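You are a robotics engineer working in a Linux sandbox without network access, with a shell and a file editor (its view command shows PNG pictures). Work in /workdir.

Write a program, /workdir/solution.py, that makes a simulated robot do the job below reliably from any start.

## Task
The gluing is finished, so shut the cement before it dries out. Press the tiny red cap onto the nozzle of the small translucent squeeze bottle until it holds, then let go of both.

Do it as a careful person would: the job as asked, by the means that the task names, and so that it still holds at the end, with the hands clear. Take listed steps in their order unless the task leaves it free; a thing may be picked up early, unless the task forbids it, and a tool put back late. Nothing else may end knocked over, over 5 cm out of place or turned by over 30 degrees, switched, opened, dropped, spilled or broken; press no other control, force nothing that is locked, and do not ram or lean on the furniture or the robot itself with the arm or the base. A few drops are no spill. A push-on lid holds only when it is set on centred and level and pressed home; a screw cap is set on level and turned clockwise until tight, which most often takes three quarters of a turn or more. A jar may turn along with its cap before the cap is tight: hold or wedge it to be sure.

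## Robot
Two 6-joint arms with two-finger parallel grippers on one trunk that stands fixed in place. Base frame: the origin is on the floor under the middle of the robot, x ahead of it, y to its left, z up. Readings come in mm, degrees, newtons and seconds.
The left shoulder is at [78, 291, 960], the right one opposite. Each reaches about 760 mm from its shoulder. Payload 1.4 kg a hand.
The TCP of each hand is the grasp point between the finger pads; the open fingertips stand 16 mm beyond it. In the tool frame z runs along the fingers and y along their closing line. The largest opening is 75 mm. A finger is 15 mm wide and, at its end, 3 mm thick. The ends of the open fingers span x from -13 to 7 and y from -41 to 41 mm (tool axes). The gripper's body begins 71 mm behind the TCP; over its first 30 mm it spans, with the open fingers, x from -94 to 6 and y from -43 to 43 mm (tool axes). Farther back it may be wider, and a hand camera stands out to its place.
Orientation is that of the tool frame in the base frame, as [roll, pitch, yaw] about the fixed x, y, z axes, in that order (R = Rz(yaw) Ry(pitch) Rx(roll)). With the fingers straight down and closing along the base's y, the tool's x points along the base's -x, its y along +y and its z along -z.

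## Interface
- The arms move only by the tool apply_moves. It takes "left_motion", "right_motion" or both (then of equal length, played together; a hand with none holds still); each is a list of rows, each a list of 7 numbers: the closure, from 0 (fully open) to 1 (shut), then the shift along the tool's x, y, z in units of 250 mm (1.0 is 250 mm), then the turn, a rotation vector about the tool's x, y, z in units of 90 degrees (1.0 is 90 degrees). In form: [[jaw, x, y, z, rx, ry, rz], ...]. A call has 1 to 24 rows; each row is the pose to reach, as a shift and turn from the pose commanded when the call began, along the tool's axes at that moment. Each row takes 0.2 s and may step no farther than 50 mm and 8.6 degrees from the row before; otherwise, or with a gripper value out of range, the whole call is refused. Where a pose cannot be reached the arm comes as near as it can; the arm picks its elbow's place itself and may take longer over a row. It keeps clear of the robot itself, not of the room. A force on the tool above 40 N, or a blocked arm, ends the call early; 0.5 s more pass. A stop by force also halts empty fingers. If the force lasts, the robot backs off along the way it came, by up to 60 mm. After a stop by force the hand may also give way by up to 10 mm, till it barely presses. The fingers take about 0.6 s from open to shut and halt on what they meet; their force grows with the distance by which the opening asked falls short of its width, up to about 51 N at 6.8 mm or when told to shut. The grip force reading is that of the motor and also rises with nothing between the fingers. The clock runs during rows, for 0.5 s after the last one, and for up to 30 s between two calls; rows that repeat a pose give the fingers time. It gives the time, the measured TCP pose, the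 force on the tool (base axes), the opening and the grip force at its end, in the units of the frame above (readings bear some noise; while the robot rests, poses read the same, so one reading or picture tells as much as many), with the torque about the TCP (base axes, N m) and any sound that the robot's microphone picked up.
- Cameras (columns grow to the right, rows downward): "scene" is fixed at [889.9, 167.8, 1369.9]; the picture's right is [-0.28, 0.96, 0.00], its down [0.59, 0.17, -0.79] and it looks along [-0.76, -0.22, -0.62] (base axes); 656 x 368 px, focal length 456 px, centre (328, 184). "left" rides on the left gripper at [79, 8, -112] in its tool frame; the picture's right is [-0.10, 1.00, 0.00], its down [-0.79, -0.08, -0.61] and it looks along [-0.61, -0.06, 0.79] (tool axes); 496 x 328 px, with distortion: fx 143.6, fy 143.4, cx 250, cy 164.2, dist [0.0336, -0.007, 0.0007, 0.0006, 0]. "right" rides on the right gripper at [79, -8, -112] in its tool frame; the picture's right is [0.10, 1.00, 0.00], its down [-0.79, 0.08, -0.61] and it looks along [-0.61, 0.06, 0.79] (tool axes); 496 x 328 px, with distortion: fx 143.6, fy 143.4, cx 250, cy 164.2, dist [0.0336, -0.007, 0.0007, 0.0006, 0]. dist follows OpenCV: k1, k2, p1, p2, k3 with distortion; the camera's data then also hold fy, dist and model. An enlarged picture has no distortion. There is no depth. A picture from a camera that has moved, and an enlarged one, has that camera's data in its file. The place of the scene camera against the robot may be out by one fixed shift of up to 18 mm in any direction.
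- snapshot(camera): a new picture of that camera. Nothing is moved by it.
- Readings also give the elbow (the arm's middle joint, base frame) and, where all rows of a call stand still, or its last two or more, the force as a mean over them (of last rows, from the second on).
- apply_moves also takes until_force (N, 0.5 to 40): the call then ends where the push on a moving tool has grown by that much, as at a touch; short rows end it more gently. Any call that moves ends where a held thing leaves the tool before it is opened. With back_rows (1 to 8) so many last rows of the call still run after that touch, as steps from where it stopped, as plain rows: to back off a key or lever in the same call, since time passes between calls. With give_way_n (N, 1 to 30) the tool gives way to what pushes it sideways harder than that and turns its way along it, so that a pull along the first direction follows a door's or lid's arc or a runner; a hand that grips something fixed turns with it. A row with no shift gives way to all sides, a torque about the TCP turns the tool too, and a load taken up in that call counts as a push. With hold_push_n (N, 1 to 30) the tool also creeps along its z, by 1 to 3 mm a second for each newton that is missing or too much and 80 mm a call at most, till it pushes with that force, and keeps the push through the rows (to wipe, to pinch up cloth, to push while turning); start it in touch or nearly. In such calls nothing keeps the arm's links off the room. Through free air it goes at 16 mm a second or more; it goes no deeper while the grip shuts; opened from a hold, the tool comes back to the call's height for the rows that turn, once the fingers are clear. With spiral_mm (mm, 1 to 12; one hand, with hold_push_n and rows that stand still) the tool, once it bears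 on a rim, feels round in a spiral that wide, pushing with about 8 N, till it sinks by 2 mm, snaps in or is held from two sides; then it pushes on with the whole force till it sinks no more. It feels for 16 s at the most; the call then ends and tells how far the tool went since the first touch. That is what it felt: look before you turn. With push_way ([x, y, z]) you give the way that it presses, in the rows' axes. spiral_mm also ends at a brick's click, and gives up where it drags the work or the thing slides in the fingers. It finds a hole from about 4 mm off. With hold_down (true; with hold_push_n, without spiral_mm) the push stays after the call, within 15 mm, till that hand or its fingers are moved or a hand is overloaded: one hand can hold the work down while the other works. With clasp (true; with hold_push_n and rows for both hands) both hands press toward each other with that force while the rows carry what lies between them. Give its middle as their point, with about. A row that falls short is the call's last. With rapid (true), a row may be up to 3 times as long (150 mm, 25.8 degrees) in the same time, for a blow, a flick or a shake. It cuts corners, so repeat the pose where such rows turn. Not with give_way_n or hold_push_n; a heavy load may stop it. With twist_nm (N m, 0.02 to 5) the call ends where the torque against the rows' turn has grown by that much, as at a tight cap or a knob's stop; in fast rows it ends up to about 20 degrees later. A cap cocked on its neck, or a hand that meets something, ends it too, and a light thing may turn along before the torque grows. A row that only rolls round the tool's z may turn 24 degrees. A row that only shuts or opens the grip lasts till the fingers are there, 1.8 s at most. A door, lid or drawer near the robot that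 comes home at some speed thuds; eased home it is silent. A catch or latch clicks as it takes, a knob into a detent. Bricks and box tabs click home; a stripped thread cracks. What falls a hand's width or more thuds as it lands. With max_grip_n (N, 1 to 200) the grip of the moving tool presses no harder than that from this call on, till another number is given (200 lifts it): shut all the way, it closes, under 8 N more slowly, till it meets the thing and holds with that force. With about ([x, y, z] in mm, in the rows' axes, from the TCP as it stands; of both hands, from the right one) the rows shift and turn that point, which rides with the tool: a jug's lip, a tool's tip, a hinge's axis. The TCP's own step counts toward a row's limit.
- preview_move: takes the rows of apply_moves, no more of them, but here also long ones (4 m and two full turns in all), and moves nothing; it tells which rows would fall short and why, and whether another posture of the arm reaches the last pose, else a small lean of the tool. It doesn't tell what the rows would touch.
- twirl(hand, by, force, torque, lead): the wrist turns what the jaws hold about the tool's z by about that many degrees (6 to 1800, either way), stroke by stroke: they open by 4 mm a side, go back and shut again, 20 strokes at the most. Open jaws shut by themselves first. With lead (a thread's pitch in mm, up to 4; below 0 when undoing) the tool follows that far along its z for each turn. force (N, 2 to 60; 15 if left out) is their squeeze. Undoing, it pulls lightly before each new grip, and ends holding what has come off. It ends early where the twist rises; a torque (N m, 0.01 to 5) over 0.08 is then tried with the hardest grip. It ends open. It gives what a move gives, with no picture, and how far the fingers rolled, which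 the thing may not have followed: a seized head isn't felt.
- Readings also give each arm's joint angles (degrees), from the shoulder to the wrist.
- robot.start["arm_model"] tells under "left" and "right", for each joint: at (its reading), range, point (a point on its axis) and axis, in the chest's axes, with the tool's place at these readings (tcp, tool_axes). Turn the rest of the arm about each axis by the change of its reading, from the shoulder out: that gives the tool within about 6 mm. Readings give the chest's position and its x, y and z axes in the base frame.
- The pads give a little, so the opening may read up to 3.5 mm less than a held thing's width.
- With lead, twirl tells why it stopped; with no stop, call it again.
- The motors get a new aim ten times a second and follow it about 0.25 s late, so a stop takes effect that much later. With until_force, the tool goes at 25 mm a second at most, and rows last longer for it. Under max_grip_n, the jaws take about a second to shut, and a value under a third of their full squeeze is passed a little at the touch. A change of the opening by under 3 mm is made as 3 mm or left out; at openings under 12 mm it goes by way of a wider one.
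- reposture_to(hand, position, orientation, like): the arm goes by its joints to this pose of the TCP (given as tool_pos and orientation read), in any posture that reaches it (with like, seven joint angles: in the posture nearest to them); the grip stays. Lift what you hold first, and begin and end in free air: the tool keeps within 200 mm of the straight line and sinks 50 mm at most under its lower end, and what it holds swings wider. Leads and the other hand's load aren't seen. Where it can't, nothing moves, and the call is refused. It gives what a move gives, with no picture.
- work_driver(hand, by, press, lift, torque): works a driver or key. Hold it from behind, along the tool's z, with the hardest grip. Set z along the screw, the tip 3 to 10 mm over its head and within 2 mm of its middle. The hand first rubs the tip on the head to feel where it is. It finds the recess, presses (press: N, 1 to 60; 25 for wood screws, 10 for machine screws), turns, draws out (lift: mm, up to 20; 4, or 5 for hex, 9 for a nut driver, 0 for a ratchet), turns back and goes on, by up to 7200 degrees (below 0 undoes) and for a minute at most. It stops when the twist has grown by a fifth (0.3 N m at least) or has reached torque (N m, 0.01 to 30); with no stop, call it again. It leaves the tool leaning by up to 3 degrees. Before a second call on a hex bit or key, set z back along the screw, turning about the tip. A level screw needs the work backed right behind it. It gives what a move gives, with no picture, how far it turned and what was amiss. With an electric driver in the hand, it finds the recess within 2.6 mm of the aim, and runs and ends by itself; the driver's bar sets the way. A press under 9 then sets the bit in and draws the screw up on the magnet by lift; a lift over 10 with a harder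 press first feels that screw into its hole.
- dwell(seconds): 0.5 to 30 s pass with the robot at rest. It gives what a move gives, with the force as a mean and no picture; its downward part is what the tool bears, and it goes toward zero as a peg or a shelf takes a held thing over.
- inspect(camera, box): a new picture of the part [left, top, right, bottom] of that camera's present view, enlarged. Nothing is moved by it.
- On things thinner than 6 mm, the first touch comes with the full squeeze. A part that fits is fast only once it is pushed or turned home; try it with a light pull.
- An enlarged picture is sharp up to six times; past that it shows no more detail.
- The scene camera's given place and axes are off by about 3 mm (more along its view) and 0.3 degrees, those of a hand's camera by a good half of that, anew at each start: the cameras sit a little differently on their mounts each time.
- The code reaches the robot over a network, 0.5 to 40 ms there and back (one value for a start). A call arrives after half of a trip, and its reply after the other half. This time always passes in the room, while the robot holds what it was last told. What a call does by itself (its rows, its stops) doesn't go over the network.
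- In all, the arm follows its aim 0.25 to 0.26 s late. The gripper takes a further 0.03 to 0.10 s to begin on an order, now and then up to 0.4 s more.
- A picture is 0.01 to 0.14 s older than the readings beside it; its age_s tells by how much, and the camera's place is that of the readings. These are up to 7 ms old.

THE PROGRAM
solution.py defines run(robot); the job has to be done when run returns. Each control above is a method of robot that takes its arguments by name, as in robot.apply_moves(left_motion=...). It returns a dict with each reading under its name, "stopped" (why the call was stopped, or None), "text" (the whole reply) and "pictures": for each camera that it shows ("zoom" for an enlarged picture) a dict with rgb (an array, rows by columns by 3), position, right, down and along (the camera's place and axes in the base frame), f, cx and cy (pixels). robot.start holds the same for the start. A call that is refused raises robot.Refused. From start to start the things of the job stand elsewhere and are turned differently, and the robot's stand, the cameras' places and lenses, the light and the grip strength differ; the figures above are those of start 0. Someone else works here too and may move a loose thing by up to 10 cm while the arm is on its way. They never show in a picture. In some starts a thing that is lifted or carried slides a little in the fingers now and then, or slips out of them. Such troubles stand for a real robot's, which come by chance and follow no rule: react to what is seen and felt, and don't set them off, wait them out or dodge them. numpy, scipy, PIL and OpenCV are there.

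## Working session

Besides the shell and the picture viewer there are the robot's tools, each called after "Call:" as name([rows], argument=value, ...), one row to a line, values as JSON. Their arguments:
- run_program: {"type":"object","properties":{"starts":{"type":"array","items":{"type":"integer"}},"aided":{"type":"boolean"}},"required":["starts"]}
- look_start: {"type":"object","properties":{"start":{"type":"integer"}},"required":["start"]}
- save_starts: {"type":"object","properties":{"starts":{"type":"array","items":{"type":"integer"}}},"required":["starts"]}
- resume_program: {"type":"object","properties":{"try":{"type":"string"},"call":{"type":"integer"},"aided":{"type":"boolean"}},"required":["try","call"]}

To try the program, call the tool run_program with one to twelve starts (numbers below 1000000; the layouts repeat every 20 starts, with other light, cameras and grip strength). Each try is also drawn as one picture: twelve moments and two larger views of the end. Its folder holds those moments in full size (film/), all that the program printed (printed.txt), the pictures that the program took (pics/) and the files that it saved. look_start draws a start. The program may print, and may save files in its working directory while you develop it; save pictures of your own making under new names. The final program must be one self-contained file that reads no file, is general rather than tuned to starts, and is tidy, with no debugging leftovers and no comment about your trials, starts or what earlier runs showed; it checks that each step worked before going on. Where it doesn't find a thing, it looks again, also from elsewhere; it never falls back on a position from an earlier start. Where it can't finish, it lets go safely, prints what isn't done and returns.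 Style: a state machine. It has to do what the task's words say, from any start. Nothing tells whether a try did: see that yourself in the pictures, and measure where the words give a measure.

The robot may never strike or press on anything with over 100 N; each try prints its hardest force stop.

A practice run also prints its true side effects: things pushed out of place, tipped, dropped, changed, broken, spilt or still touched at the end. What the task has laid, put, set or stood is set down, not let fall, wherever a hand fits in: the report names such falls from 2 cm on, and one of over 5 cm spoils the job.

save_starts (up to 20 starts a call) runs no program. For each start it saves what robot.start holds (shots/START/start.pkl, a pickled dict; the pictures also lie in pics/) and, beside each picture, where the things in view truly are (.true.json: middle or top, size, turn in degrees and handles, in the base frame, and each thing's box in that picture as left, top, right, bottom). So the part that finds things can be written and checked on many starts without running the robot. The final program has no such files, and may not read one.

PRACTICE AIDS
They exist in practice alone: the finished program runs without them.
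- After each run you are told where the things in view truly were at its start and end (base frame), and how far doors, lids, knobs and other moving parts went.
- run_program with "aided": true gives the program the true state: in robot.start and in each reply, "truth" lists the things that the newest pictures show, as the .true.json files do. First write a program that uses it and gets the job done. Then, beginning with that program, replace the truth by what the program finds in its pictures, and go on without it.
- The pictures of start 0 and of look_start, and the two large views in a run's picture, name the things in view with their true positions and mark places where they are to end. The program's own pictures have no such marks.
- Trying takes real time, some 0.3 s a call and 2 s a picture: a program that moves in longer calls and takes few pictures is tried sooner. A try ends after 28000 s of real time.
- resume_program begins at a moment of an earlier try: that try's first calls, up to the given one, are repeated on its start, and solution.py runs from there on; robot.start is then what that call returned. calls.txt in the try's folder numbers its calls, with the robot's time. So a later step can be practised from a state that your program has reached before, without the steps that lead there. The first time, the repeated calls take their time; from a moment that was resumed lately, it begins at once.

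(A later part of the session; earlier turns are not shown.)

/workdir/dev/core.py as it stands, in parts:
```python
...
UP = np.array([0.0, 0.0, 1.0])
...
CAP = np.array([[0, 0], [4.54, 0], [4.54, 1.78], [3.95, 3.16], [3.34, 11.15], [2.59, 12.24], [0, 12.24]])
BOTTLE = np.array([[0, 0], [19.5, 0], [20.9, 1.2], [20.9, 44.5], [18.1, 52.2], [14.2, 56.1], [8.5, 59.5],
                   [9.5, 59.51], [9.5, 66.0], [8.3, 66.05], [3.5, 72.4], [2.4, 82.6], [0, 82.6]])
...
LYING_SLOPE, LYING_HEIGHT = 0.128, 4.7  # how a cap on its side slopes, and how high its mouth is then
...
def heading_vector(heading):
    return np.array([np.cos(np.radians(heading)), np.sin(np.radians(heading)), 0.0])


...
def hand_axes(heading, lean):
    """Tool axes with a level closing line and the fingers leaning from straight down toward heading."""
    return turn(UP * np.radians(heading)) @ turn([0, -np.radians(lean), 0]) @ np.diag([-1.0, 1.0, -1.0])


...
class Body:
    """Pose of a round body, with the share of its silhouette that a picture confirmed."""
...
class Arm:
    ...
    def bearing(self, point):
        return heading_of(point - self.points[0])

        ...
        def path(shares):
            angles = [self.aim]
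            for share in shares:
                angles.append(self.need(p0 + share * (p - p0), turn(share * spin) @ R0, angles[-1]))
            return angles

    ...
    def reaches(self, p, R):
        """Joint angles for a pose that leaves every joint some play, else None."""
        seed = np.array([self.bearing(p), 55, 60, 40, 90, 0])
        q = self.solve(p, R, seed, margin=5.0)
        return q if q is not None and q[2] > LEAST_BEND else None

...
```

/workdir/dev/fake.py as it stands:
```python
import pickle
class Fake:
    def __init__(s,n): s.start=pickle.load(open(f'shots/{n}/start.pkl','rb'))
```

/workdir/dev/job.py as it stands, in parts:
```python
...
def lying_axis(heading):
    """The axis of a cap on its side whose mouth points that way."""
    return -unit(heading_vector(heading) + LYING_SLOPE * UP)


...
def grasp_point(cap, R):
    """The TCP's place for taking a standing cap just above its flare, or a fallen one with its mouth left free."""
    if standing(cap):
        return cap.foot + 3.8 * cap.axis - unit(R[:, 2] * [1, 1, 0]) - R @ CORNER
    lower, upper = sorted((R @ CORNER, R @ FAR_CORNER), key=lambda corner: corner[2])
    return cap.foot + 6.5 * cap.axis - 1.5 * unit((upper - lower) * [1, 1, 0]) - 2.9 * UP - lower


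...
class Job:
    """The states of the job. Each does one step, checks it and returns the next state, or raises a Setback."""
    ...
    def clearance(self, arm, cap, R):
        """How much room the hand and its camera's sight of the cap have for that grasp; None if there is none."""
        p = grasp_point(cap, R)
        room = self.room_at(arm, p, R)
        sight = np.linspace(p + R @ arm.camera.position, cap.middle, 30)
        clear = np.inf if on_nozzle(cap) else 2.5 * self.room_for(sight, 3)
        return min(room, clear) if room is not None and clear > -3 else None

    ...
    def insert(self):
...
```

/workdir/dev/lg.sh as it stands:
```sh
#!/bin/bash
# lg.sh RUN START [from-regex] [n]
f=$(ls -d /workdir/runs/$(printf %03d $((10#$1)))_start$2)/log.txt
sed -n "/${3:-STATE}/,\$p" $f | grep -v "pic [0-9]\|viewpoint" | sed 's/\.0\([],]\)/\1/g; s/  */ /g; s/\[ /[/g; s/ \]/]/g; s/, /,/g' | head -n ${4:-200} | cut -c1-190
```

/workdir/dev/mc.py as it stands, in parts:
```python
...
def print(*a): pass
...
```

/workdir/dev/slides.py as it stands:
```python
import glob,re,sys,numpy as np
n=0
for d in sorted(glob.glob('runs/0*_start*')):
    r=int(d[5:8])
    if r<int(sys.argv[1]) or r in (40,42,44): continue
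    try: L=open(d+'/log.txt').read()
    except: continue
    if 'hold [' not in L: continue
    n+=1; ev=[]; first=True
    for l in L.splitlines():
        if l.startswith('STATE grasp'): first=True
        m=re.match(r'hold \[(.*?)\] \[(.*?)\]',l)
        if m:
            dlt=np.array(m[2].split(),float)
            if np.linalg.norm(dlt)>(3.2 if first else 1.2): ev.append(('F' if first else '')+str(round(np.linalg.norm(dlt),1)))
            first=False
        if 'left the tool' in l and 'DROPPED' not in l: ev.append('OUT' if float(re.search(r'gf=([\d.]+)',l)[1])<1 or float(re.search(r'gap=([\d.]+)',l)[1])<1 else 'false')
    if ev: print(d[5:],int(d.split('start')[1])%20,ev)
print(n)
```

Call:
run_program(starts=[355,372,395,393,481,485,499,518,508,32,410,549], aided=true)

```text
start 355: the program ran to its end; ended at 450 s after 322 calls; force stops 0; side effects: glue cap tipped; picture: runs/063_start355/film.png
truly, at the start (base frame, mm): squeeze bottle of plastic cement middle [530.0, -102.0, 791.0], turned 80.0 degrees; red cap of the cement bottle middle [608.0, -85.0, 756.0], turned -45.0 degrees; square yellow-rimmed tray middle [504.0, 310.0, 760.0], turned -42.0 degrees
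truly, at the end (base frame, mm): squeeze bottle of plastic cement middle [530.0, -102.0, 791.0], turned 80.0 degrees; square yellow-rimmed tray middle [504.0, 310.0, 760.0], turned -42.0 degrees; sponge middle [375.0, 658.0, 769.0]
Setback in carry: the right arm stopped short.
Setback in grasp: a pose is out of the left arm's reach.
Setback in grasp: a pose is out of the left arm's reach.
Setback in grasp: a pose is out of the left arm's reach.
Setback in grasp: a pose is out of the left arm's reach.
Setback in grasp: a pose is out of the left arm's reach.
Setback in grasp: a pose is out of the left arm's reach.
Setback in grasp: a pose is out of the left arm's reach.
Setback in grasp: a pose is out of the left arm's reach.
Setback in grasp: a pose is out of the left arm's reach.
Setback in grasp: a pose is out of the left arm's reach.
Setback in grasp: a pose is out of the left arm's reach.
Setback in grasp: a pose is out of the left arm's reach.
Setback in grasp: a pose is out of the left arm's reach.
Setback in grasp: a pose is out of the left arm's reach.
Setback in grasp: a pose is out of the left arm's reach.
Setback in grasp: a pose is out of the left arm's reach.
Setback in grasp: a pose is out of the left arm's reach.
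Setback in grasp: a pose is out of the left arm's reach.
Setback in grasp: a pose is out of the left arm's reach.
Not done: the cap isn't pressed onto the bottle.

start 372: the program ran to its end; ended at 93 s after 63 calls; force stops 0; side effects: none; picture: runs/063_start372/film.png
truly, at the start (base frame, mm): squeeze bottle of plastic cement middle [466.0, 8.0, 791.0], turned 62.0 degrees; square yellow-rimmed tray middle [469.0, 275.0, 760.0], turned -42.0 degrees
truly, at the end (base frame, mm): squeeze bottle of plastic cement middle [466.0, 8.0, 791.0], turned 62.0 degrees; square yellow-rimmed tray middle [469.0, 275.0, 760.0], turned -42.0 degrees; red cap of the cement bottle middle [466.0, 8.0, 834.0], turned -30.0 degrees; sponge middle [339.0, 622.0, 769.0]; mobile phone middle [612.0, 429.0, 754.0], turned 23.0 degrees
The cap is pressed onto the bottle.

start 395: the program ran to its end; ended at 90 s after 56 calls; force stops 0; side effects: none; picture: runs/063_start395/film.png
truly, at the start (base frame, mm): squeeze bottle of plastic cement middle [530.0, -102.0, 791.0], turned 80.0 degrees; square yellow-rimmed tray middle [504.0, 310.0, 760.0], turned -42.0 degrees
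truly, at the end (base frame, mm): squeeze bottle of plastic cement middle [531.0, -102.0, 791.0], turned 80.0 degrees; square yellow-rimmed tray middle [504.0, 310.0, 760.0], turned -42.0 degrees; red cap of the cement bottle middle [531.0, -102.0, 834.0], turned -59.0 degrees; sponge middle [375.0, 658.0, 769.0]
The cap is pressed onto the bottle.

start 393: the program ran to its end; ended at 94 s after 62 calls; force stops 0; side effects: none; picture: runs/063_start393/film.png
truly, at the start (base frame, mm): squeeze bottle of plastic cement middle [513.0, -103.0, 791.0], turned -153.0 degrees; square yellow-rimmed tray middle [469.0, 275.0, 760.0], turned -42.0 degrees
truly, at the end (base frame, mm): squeeze bottle of plastic cement middle [514.0, -103.0, 791.0], turned -153.0 degrees; square yellow-rimmed tray middle [469.0, 275.0, 760.0], turned -42.0 degrees; red cap of the cement bottle middle [514.0, -103.0, 834.0], turned -22.0 degrees; sponge middle [339.0, 622.0, 769.0]; mobile phone middle [612.0, 429.0, 754.0], turned 23.0 degrees
The cap is pressed onto the bottle.

start 481: the program ran to its end; ended at 96 s after 64 calls; force stops 0; side effects: none; picture: runs/063_start481/film.png
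truly, at the start (base frame, mm): squeeze bottle of plastic cement middle [409.0, -22.0, 791.0], turned 127.0 degrees; red cap of the cement bottle middle [573.0, -49.0, 756.0], turned -45.0 degrees; square yellow-rimmed tray middle [469.0, 346.0, 760.0], turned -42.0 degrees
truly, at the end (base frame, mm): squeeze bottle of plastic cement middle [410.0, -21.0, 791.0], turned 126.0 degrees; square yellow-rimmed tray middle [469.0, 346.0, 760.0], turned -42.0 degrees; red cap of the cement bottle middle [410.0, -21.0, 834.0], turned -34.0 degrees
The cap is pressed onto the bottle.

start 485: the program ran to its end; ended at 88 s after 55 calls; force stops 0; side effects: none; picture: runs/063_start485/film.png
truly, at the start (base frame, mm): squeeze bottle of plastic cement middle [368.0, 53.0, 791.0], turned -22.0 degrees; square yellow-rimmed tray middle [469.0, 275.0, 760.0], turned -42.0 degrees; red cap of the cement bottle middle [573.0, -120.0, 756.0], turned -45.0 degrees
truly, at the end (base frame, mm): squeeze bottle of plastic cement middle [368.0, 53.0, 791.0], turned -22.0 degrees; red cap of the cement bottle middle [368.0, 53.0, 834.0], turned -16.0 degrees; square yellow-rimmed tray middle [469.0, 275.0, 760.0], turned -42.0 degrees; sponge middle [339.0, 622.0, 769.0]; mobile phone middle [612.0, 429.0, 754.0], turned 23.0 degrees
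The cap is pressed onto the bottle.

start 499: the program ran to its end; ended at 87 s after 62 calls; force stops 0; side effects: none; picture: runs/063_start499/film.png
truly, at the start (base frame, mm): squeeze bottle of plastic cement middle [435.0, -75.0, 791.0], turned -91.0 degrees; red cap of the cement bottle middle [573.0, -120.0, 756.0], turned -45.0 degrees; square yellow-rimmed tray middle [469.0, 275.0, 760.0], turned -42.0 degrees
truly, at the end (base frame, mm): squeeze bottle of plastic cement middle [435.0, -75.0, 791.0], turned -91.0 degrees; square yellow-rimmed tray middle [469.0, 275.0, 760.0], turned -42.0 degrees; red cap of the cement bottle middle [435.0, -75.0, 834.0], turned -33.0 degrees; sponge middle [339.0, 622.0, 769.0]; mobile phone middle [612.0, 429.0, 754.0], turned 23.0 degrees
The cap is pressed onto the bottle.

start 518: the program ran to its end; ended at 86 s after 57 calls; force stops 0; side effects: none; picture: runs/063_start518/film.png
truly, at the start (base frame, mm): squeeze bottle of plastic cement middle [320.0, 127.0, 791.0], turned -2.0 degrees; square yellow-rimmed tray middle [433.0, 381.0, 760.0], turned -42.0 degrees; red cap of the cement bottle middle [537.0, -14.0, 756.0], turned -45.0 degrees
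truly, at the end (base frame, mm): squeeze bottle of plastic cement middle [321.0, 128.0, 791.0], turned -2.0 degrees; red cap of the cement bottle middle [321.0, 128.0, 834.0], turned -17.0 degrees; square yellow-rimmed tray middle [433.0, 381.0, 760.0], turned -42.0 degrees
The cap is pressed onto the bottle.

start 508: the program ran to its end; ended at 100 s after 65 calls; force stops 0; side effects: none; picture: runs/063_start508/film.png
truly, at the start (base frame, mm): squeeze bottle of plastic cement middle [639.0, 30.0, 791.0], turned 175.0 degrees; square yellow-rimmed tray middle [539.0, 346.0, 760.0], turned -42.0 degrees
truly, at the end (base frame, mm): squeeze bottle of plastic cement middle [640.0, 30.0, 791.0], turned 175.0 degrees; square yellow-rimmed tray middle [539.0, 346.0, 760.0], turned -42.0 degrees
truly, parts that move: thumb key of the lighter slides from 0 (shut) to 5 (open) mm: -0 at the start, -0 to -0 on the way, -0 at the end
The cap is pressed onto the bottle.

start 32: the program ran to its end; ended at 83 s after 56 calls; force stops 0; side effects: none; picture: runs/063_start32/film.png
truly, at the start (base frame, mm): squeeze bottle of plastic cement middle [466.0, 8.0, 791.0], turned 62.0 degrees; square yellow-rimmed tray middle [469.0, 275.0, 760.0], turned -42.0 degrees; red cap of the cement bottle middle [573.0, -120.0, 756.0], turned -45.0 degrees
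truly, at the end (base frame, mm): squeeze bottle of plastic cement middle [466.0, 8.0, 791.0], turned 62.0 degrees; square yellow-rimmed tray middle [469.0, 275.0, 760.0], turned -42.0 degrees; red cap of the cement bottle middle [466.0, 8.0, 834.0], turned -36.0 degrees; sponge middle [339.0, 622.0, 769.0]; mobile phone middle [612.0, 429.0, 754.0], turned 23.0 degrees
The cap is pressed onto the bottle.

start 410: the program ran to its end; ended at 98 s after 64 calls; force stops 0; side effects: none; picture: runs/063_start410/film.png
truly, at the start (base frame, mm): squeeze bottle of plastic cement middle [363.0, 31.0, 791.0], turned -114.0 degrees; square yellow-rimmed tray middle [504.0, 311.0, 760.0], turned -42.0 degrees; red cap of the cement bottle middle [608.0, -85.0, 756.0], turned -45.0 degrees
truly, at the end (base frame, mm): squeeze bottle of plastic cement middle [363.0, 30.0, 791.0], turned -114.0 degrees; red cap of the cement bottle middle [363.0, 30.0, 834.0], turned -18.0 degrees; square yellow-rimmed tray middle [504.0, 311.0, 760.0], turned -42.0 degrees; sponge middle [375.0, 658.0, 769.0]
The cap is pressed onto the bottle.

start 549: the program ran to its end; ended at 98 s after 61 calls; force stops 0; side effects: none; picture: runs/063_start549/film.png
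truly, at the start (base frame, mm): squeeze bottle of plastic cement middle [613.0, 101.0, 791.0], turned 117.0 degrees; square yellow-rimmed tray middle [504.0, 311.0, 760.0], turned -42.0 degrees; red cap of the cement bottle middle [608.0, -85.0, 756.0], turned -45.0 degrees
truly, at the end (base frame, mm): squeeze bottle of plastic cement middle [613.0, 101.0, 791.0], turned 117.0 degrees; square yellow-rimmed tray middle [504.0, 311.0, 760.0], turned -42.0 degrees; red cap of the cement bottle middle [613.0, 101.0, 834.0], turned -35.0 degrees; sponge middle [375.0, 658.0, 769.0]
The cap is pressed onto the bottle.
```

```bash
cd /workdir; for d in runs/063_*; do echo $d $(grep "^PINCH" $d/log.txt | cut -c7- | tr '\n' ';') $(grep -o "gap=[4-9]\.[0-9] gf=[0-9.]*" $d/log.txt | sed 's/gap=//; s/ gf=/\//; s/\.[0-9]$//' | uniq | tr '\n' ' ' | cut -c1-150); done; python3 dev/slides.py 63; dev/lg.sh 63 355 "PINCH" 75; grep "^plan" runs/063_start355/log.txt
```

```text
runs/063_start32 0 7.4 13.4; 6.8/53 7.4/13 7.1/12 7.1/11 7.1/12 7.1/11 7.1/12
runs/063_start355 0 7.3 14.0; 6.6/56 7.3/14 7.3/8 7.3/9
runs/063_start372 0 7.2 13.0; 6.8/52 7.2/13 7.2/12 7.2/13 7.0/12 7.0/11 7.0/12
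runs/063_start393 0 6.7 14.4; 6.4/58 6.7/14 6.4/11 6.4/12 6.4/11 6.4/12 6.4/11 6.4/12 6.4/11 6.4/12
runs/063_start395 0 6.4 13.9; 5.9/57 6.4/13 6.4/14 6.4/13 6.4/15 6.4/14
runs/063_start410 0 7.0 13.3; 6.5/50 7.0/13 7.0/12 7.0/13
runs/063_start481 0 7.1 13.2; 6.7/53 7.1/13 6.9/12 6.9/11 6.9/12 6.9/11 6.9/12 6.9/11
runs/063_start485 0 7.0 14.4; 6.4/57 7.0/14 7.2/9 7.2/8 7.0/8 7.2/10
runs/063_start499 0 7.4 13.4; 6.7/54 7.4/13 7.4/14 7.4/13
runs/063_start508 0 7.0 13.2; 6.6/51 7.0/13 6.9/12 6.9/11 6.9/12
runs/063_start518 0 6.9 13.6; 6.3/55 6.9/13 6.9/14 7.0/8 7.0/9 7.0/10 7.0/9
runs/063_start549 0 7.2 13.5; 6.7/53 7.2/13 7.2/12 7.2/13 7.2/12
063_start355 15 ['OUT']
12
PINCH 0 7.3 14.0
 > right t=37.9 p=[603.4 -92.6 775.] F=[3.1 1. -1.1] gap=7.3 gf=14.4 squ[530,-102,791]t0 red[603,-87,768]t4 
hold [6.21 0.07 17.63] [0.18 0.08 -0.11] 2.85 [605.36 -91.24 756.46] tilt[5.55 -0.45] m=0.73
STATE carry
pose 0.0 lean 31.36
 > right t=41.5 p=[597. -95.5 880.7] F=[6. 2.7 0.3] gap=7.3 gf=8.8 squ[530,-102,791]t0 red[594,-90,872]t3 
 > right t=44.5 p=[558.9 -101.9 890.6] F=[1.6 0.5 -1.1] gap=7.3 gf=9.6 squ[530,-102,791]t0 red[560,-97,884]t2 
 > right t=47.0 p=[513.3 -113.9 895.7] F=[0.5 0. 1.2] gap=0.0 gf=13.3 squ[530,-102,791]t0 red[565,-62,754]t96 ['heard: thud','stopped in row 8 (right hand): the held thing left the tool; the
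still > right t=47.8 p=[513.3 -114.5 895.4] F=[1.2 0.6 1.5] gap=0.0 gf=13.2 squ[530,-102,791]t0 red[565,-62,754]t96
SETBACK the right arm stopped short 
STATE recover
STATE release
 > right t=48.9 p=[513.2 -114.3 895.5] F=[-0.1 -0.2 1.2] gap=22.1 gf=0.1 squ[530,-102,791]t0 red[565,-62,754]t96 
STATE verify
STATE survey
 > right t=53.2 p=[262.7 -299.2 998.2] F=[2.7 -0.1 0.4] gap=22.1 gf=0.1 squ[530,-102,791]t0 
 bottle scene 0.86 [522.64 -112.63 754.9] tilt[-0.09 0.23] m=0.84
 bore 1.01 [0.02 0.88]
 bottle scene 0.86 [522.02 -112.12 753.66] tilt[-0.44 0.47] m=0.87
 bore 0.82 [0.02 1.08]
 cap scene [562.39 -71.55 766.03] tilt[-3.15 -84.33] m=0.98
survey [556. -65.13 754.7] tilt[-3.14 -82.05] m=0.98 [519.19 -109.94 750.] tilt[0. 0.] m=0.83
STATE plan
plan [30.64 1. 266.84 52.]
STATE approach
 > left t=58.6 p=[420.5 41. 909.5] F=[-3.5 3.3 -0.8] gap=74.9 gf=0.1 squ[530,-102,791]t0 red[565,-62,754]t96 
fingers [0.62 2.37 -0.04]
 > left t=61.6 p=[473. -6.2 897.1] F=[-5.6 3.2 -0.9] gap=74.9 gf=0.1 squ[530,-102,791]t0 red[565,-62,754]t96 
 > left t=64.5 p=[526. -39.4 891.7] F=[-6. 1.9 -0.2] gap=74.9 gf=0.1 squ[530,-102,791]t0 red[565,-62,754]t96 
 cap left [566.42 -53.41 753.43] tilt[-3.62 -82.79] m=1.00
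 bottle scene 0.86 [522.43 -112.5 754.49] tilt[-0.27 0.39] m=0.87
 bore 1.01 [0.02 1.04]
STATE grasp
 > left t=66.3 p=[527.9 -40.7 890.2] F=[0.8 -0.8 0.6] gap=21.4 gf=0.1 squ[530,-102,791]t0 red[565,-62,754]t96 
SETBACK a pose is out of the left arm's reach 
STATE recover
STATE release
 > left t=67.3 p=[527.9 -40.7 890.2] F=[-0.2 -0.6 2.2] gap=21.4 gf=0.0 squ[530,-102,791]t0 red[565,-62,754]t96 
STATE verify
STATE survey
 > left t=70.8 p=[444.5 159.9 957.6] F=[2.7 -0.9 0.] gap=21.4 gf=0.0 squ[530,-102,791]t0 red[565,-62,754]t96 
 > left t=74.2 p=[265.3 299.4 998.5] F=[3.1 -0.5 1.1] gap=21.4 gf=0.1 squ[530,-102,791]t0 
 bottle scene 0.85 [523.08 -112.9 755.65] tilt[0.01 0.05] m=0.84
 bore 0.99 [0.09 0.8]
 bottle scene 0.86 [522.29 -112.31 754.16] tilt[-0.34 0.34] m=0.85
 bore 0.82 [0.06 1.01]
 cap scene [562.71 -71.89 766.61] tilt[-3.01 -84.51] m=0.97
survey [556. -65.15 754.7] tilt[-2.99 -82.11] m=0.97 [519.19 -109.94 750.] tilt[0. 0.] m=0.81
STATE plan
plan [45.72 1. 266.98 52.]
STATE approach
 > left t=79.5 p=[419.7 40.6 909.7] F=[-3.1 3.5 -0.6] gap=74.9 gf=0.1 squ[530,-102,791]t0 red[565,-62,754]t96 
 > left t=82.4 p=[473.5 -6. 896.4] F=[-4.1 2.3 -1.1] gap=74.9 gf=0.1 squ[530,-102,791]t0 red[565,-62,754]t96 
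 > left t=85.4 p=[527.7 -40.1 891.6] F=[-8.1 3.5 -0.8] gap=74.9 gf=0.0 squ[530,-102,791]t0 red[565,-62,754]t96 
 cap left [566.06 -53.23 753.54] tilt[-3.62 -82.85] m=1.00
 bottle scene 0.87 [522.92 -112.86 755.41] tilt[-0.05 0.22] m=0.86
 bore 0.92 [0.02 0.86]
STATE grasp
 > left t=87.2 p=[527.8 -40.2 890.5] F=[-2.9 0.8 0.6] gap=22.4 gf=0.0 squ[530,-102,791]t0 red[565,-62,754]t96 
SETBACK a pose is out of the left arm's reach 
STATE recover
STATE release
 > left t=88.2 p=[527.8 -40.2 890.5] F=[-1.5 0.9 0.] gap=22.4 gf=0.2 squ[530,-102,791]t0 red[565,-62,754]t96 
STATE verify
STATE survey
 > left t=91.7 p=[444.5 159.8 958.6] F=[4.1 -2.3 0.6] gap=22.4 gf=0.1 squ[530,-102,791]t0 red[565,-62,754]t96 
 > left t=95.0 p=[264. 299.1 999.6] F=[2. -0.1 1.4] gap=22.4 gf=0.2 squ[530,-102,791]t0 
 bottle scene 0.87 [523.09 -113.02 755.76] tilt[0.08 0.13] m=0.85
 bore 0.92 [0.03 0.76]
 bottle scene 0.86 [522.17 -112.3 753.99] tilt[-0.33 0.44] m=0.86
 bore 0.83 [0.01 1.02]
 cap scene [562.13 -71.29 765.57] tilt[-3.16 -84.32] m=0.98
survey [556. -65.13 754.7] tilt[-3.15 -82.05] m=0.98 [519.15 -109.99 750.] tilt[0. 0.] m=0.85
STATE plan
plan [61.49 1. 266.83 52.]
plan [ 2.46  0.   30.9  28.  ]
plan [ 30.64   1.   266.84  52.  ]
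plan [ 45.72   1.   266.98  52.  ]
plan [ 61.49   1.   266.83  52.  ]
plan [ 77.54   1.   266.71  52.  ]
plan [ 91.74   1.   266.92  52.  ]
plan [108.15   1.   266.78  52.  ]
plan [121.87   1.   266.98  52.  ]
plan [139.37   1.   266.74  52.  ]
plan [153.22   1.   266.9   52.  ]
plan [169.46   1.   266.83  52.  ]
plan [184.11   1.   266.88  52.  ]
plan [197.66   1.   267.01  52.  ]
plan [216.79   1.   266.77  52.  ]
plan [231.27   1.   266.82  52.  ]
plan [244.35   1.   266.95  52.  ]
plan [260.12   1.   266.92  52.  ]
plan [277.1    1.   266.84  52.  ]
plan [295.95   1.   266.69  52.  ]
plan [308.41   1.   266.82  52.  ]
```

```bash
cd /workdir; nproc; cat > dev/mc2.py <<'E'
import sys,time; sys.path.insert(0,'/workdir/dev')
exec(open('/workdir/dev/core.py').read()); exec(open('/workdir/dev/job.py').read())
np.set_printoptions(precision=0,suppress=True,linewidth=200)
def log(*a): pass
from fake import Fake
L=[((337,43),(573,-49)),((409,-22),(573,-49)),((475,2),(573,-49)),((556,19),(608,-14)),((342,26),(537,-14)),((368,53),(573,-120)),((414,-19),(537,-85)),((419,18),(573,21)),((639,30),(643,-49)),((613,101),(608,-85)),((363,30),(608,-85)),((384,-9),(537,-85)),((466,8),(573,-120)),((513,-103),(573,-120)),((512,-7),(537,-85)),((530,-102),(608,-85)),((523,-14),(537,-85)),((423,38),(573,-49)),((320,127),(537,-14)),((435,-76),(573,-120))]
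rng=np.random.default_rng(int(sys.argv[1])); j=Job(Fake(2))
for n in range(int(sys.argv[2])):
    b,c0=(np.array([*x,750.]) for x in L[rng.integers(20)]); tray=c0+[-104,395,0]
    while 1:
        c=c0+(b-c0)*rng.random()+np.r_[rng.normal(0,50,2),0]
        if np.linalg.norm(c-b)>28: break
    j.bottle=Body(BOTTLE,b); j.first_place=c0
    j.tray=np.array([[tray[:2]+heading_vector(a+3)[:2]*165] for a in (0,90,180,270)],np.float32)
    h=rng.uniform(0,360); j.cap=Body(CAP,c+LYING_HEIGHT*UP,lying_axis(h)); ok={}
    for way in range(0,360,15):
        best=None
        for arm in j.arms:
            for lean in (52,46,34,20,0,-16,-30):
                R=hand_axes(h+way,lean); p=grasp_point(j.cap,R)
                q=arm.reaches(p+12*heading_vector(arm.bearing(p)),R)
                if q is None: continue
                room=j.clearance(arm,j.cap,R)
                if room is not None: best=max(best or -9,room)
                if best and best>10: break
            if best and best>10: break
        if best is not None: ok[way]=best
    f=lambda off:max([v for w,v in ok.items() if abs((w+45)%90-45)<=off],default=-9)
    print(*c[:2].round(),round(np.linalg.norm(c-b)),round(h),*[round(f(o)) for o in (0,15,30,45)],flush=True)
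E
for s in 1 2 3 4; do OMP_NUM_THREADS=1 timeout 500 python3 dev/mc2.py $s 100 > /tmp/mc2_$s.txt & done; wait; python3 - <<'E'
import numpy as np,glob
a=np.vstack([np.loadtxt(f) for f in glob.glob('/tmp/mc2_*.txt')]); print(len(a))
for thr in (-3,3,8): print(thr,(a[:,4:]<=thr).mean(0).round(3))
np.set_printoptions(suppress=True,linewidth=200); print(a[a[:,4]<=3].astype(int))
E
```

```text
2
400
-3 [0.09  0.05  0.028 0.028]
3 [0.135 0.07  0.048 0.045]
8 [0.17  0.118 0.08  0.08 ]
[[ 534  -44   43  307   -9   -9    8    8]
 [ 548 -149   58  289    3   19   19   19]
 [ 515  -49   36  232    0    4    6    6]
 [ 650   48   65   76   -9   -9   20   20]
 [ 443   36   30  155    1    5    5    5]
 [ 644   76   39  262   -9   -9   -9   -9]
 [ 695 -135  169  279    0   41   62   62]
 [ 363   24   30  155    3    6    8    8]
 [ 528  -17   56   33   -9   -2   13   13]
 [ 548  -22   39   71   -9   -1    4    4]
 [ 564  -16   52  300   -9   -9   -1   -1]
 [ 685   13   49   94   -9   -9   -9   -9]
 [ 640   21   85  258   -1    5   35   35]
 [ 613 -109   83  273   -9   13   13   13]
 [ 648 -113  135  257   -9   50   50   50]
 [ 546   -7   34    7   -9   -9   -9   -9]
 [ 644  -56  189   75   -9  116  116  116]
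 [ 407   45   40   99    3    8   11   11]
 [ 543  -86   34  246   -9   -9    0    0]
 [ 568  -98   56  146    1    6   12   12]
 [ 758   42  119  147   -9   -9   -9   -9]
 [ 679  -71  152   15   -9    0   34   34]
 [ 643  -29   60   76   -9   33   33   33]
 [ 582  -68   62   75   -9   -9    9    9]
 [ 503  -24   38  249   -9   -9    1    1]
 [ 699    0   67  299   -9   -9   -9   -9]
 [ 678   79   69  350   -9   -9   -9   -9]
 [ 560  -26   39  112   -9   -9   -1   -1]
 [ 566  -32   60  246   -2    9    9    9]
 [ 405   45   30  223    3    7    9    9]
 [ 673  -55   92  333   -9   44   44   44]
 [ 535  -57   44  297   -9   14   14   14]
 [ 508   26   43  147    3    6    9    9]
 [ 438   -1   36    6   -9   -2    2    5]
 [ 359   14   35  146    3    4    4    4]
 [ 401  -49   28  264   -9   -9   -9   -9]
 [ 409   57   40   74    2    6   10   10]
 [ 486  -25   39  174    3    7    9    9]
 [ 596   41  173   85   -9   89   89   89]
 [ 540   14   66  111   -3    9   18   18]
 [ 519   16   30  118   -9   -3    0    0]
 [ 629  -11   79  263   -9   13   13   13]
 [ 527  -50   36   25   -2   12   14   14]
 [ 641   48   60   95   -9    3   14   22]
 [ 441   -8   30  233   -9   -1    0    0]
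 [ 512   -1   47   66   -9   -2    8    8]
 [ 695   38  103    7   -9   -9   -9   -9]
 [ 639   -8   88  269   -2   -2   11   11]
 [ 641   26   80  358    3   14   40   40]
 [ 553 -118   43  225   -9   -9   -1    0]
 [ 647   -5   36  247   -9   -9   -9   -9]
 [ 649   60   32  302   -9   -9   -9   -9]
 [ 622  -44   91  273    1   13   34   34]
 [ 678   23   39   87   -9   -9   -9   -9]]
```

```bash
cd /workdir; ls; ls dev; wc -l dev/core.py dev/job.py
```

```text
dev
pics
runs
shots
solution.py
start0
build.py
core.py
core2.py
core_v1.py
core_v2.py
core_v3.py
core_v5.py
core_v6.py
core_v7.py
core_v8.py
core_v9.py
dbg.py
dbg2.py
ds.py
e1.py
e10.py
e11.py
e2.py
e3.py
e4.py
e5.py
e6.py
e7.py
e8.py
e9.py
ed.py
fake.py
final_v9.py
g1.py
g2.py
g3.py
g4.py
g5.py
g6.py
g7.py
g8.py
g9.py
job.py
job_v1.py
job_v2.py
job_v3.py
job_v5.py
job_v6.py
job_v7.py
job_v8.py
job_v9.py
kin.py
last.sh
lg.sh
lib.py
m1.py
m2.py
m3.py
mc.py
mc2.py
mont.py
moved.py
n1.py
p1.py
p2.py
pic.py
pn.py
q1.py
q2.py
q3.py
q4.py
q5.py
q6.py
q7.py
q8.py
r1.py
r2.py
slides.py
stat.py
sum.sh
t1.py
t2.py
t3.py
t4.py
t5.py
vis.py
x1.py
x10.py
x11.py
x12.py
x13.py
x14.py
x15.py
x16.py
x17.py
x2.py
x3.py
x4.py
x5.py
x6.py
x7.py
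x8.py
x9.py
  636 dev/core.py
  686 dev/job.py
 1322 total
```

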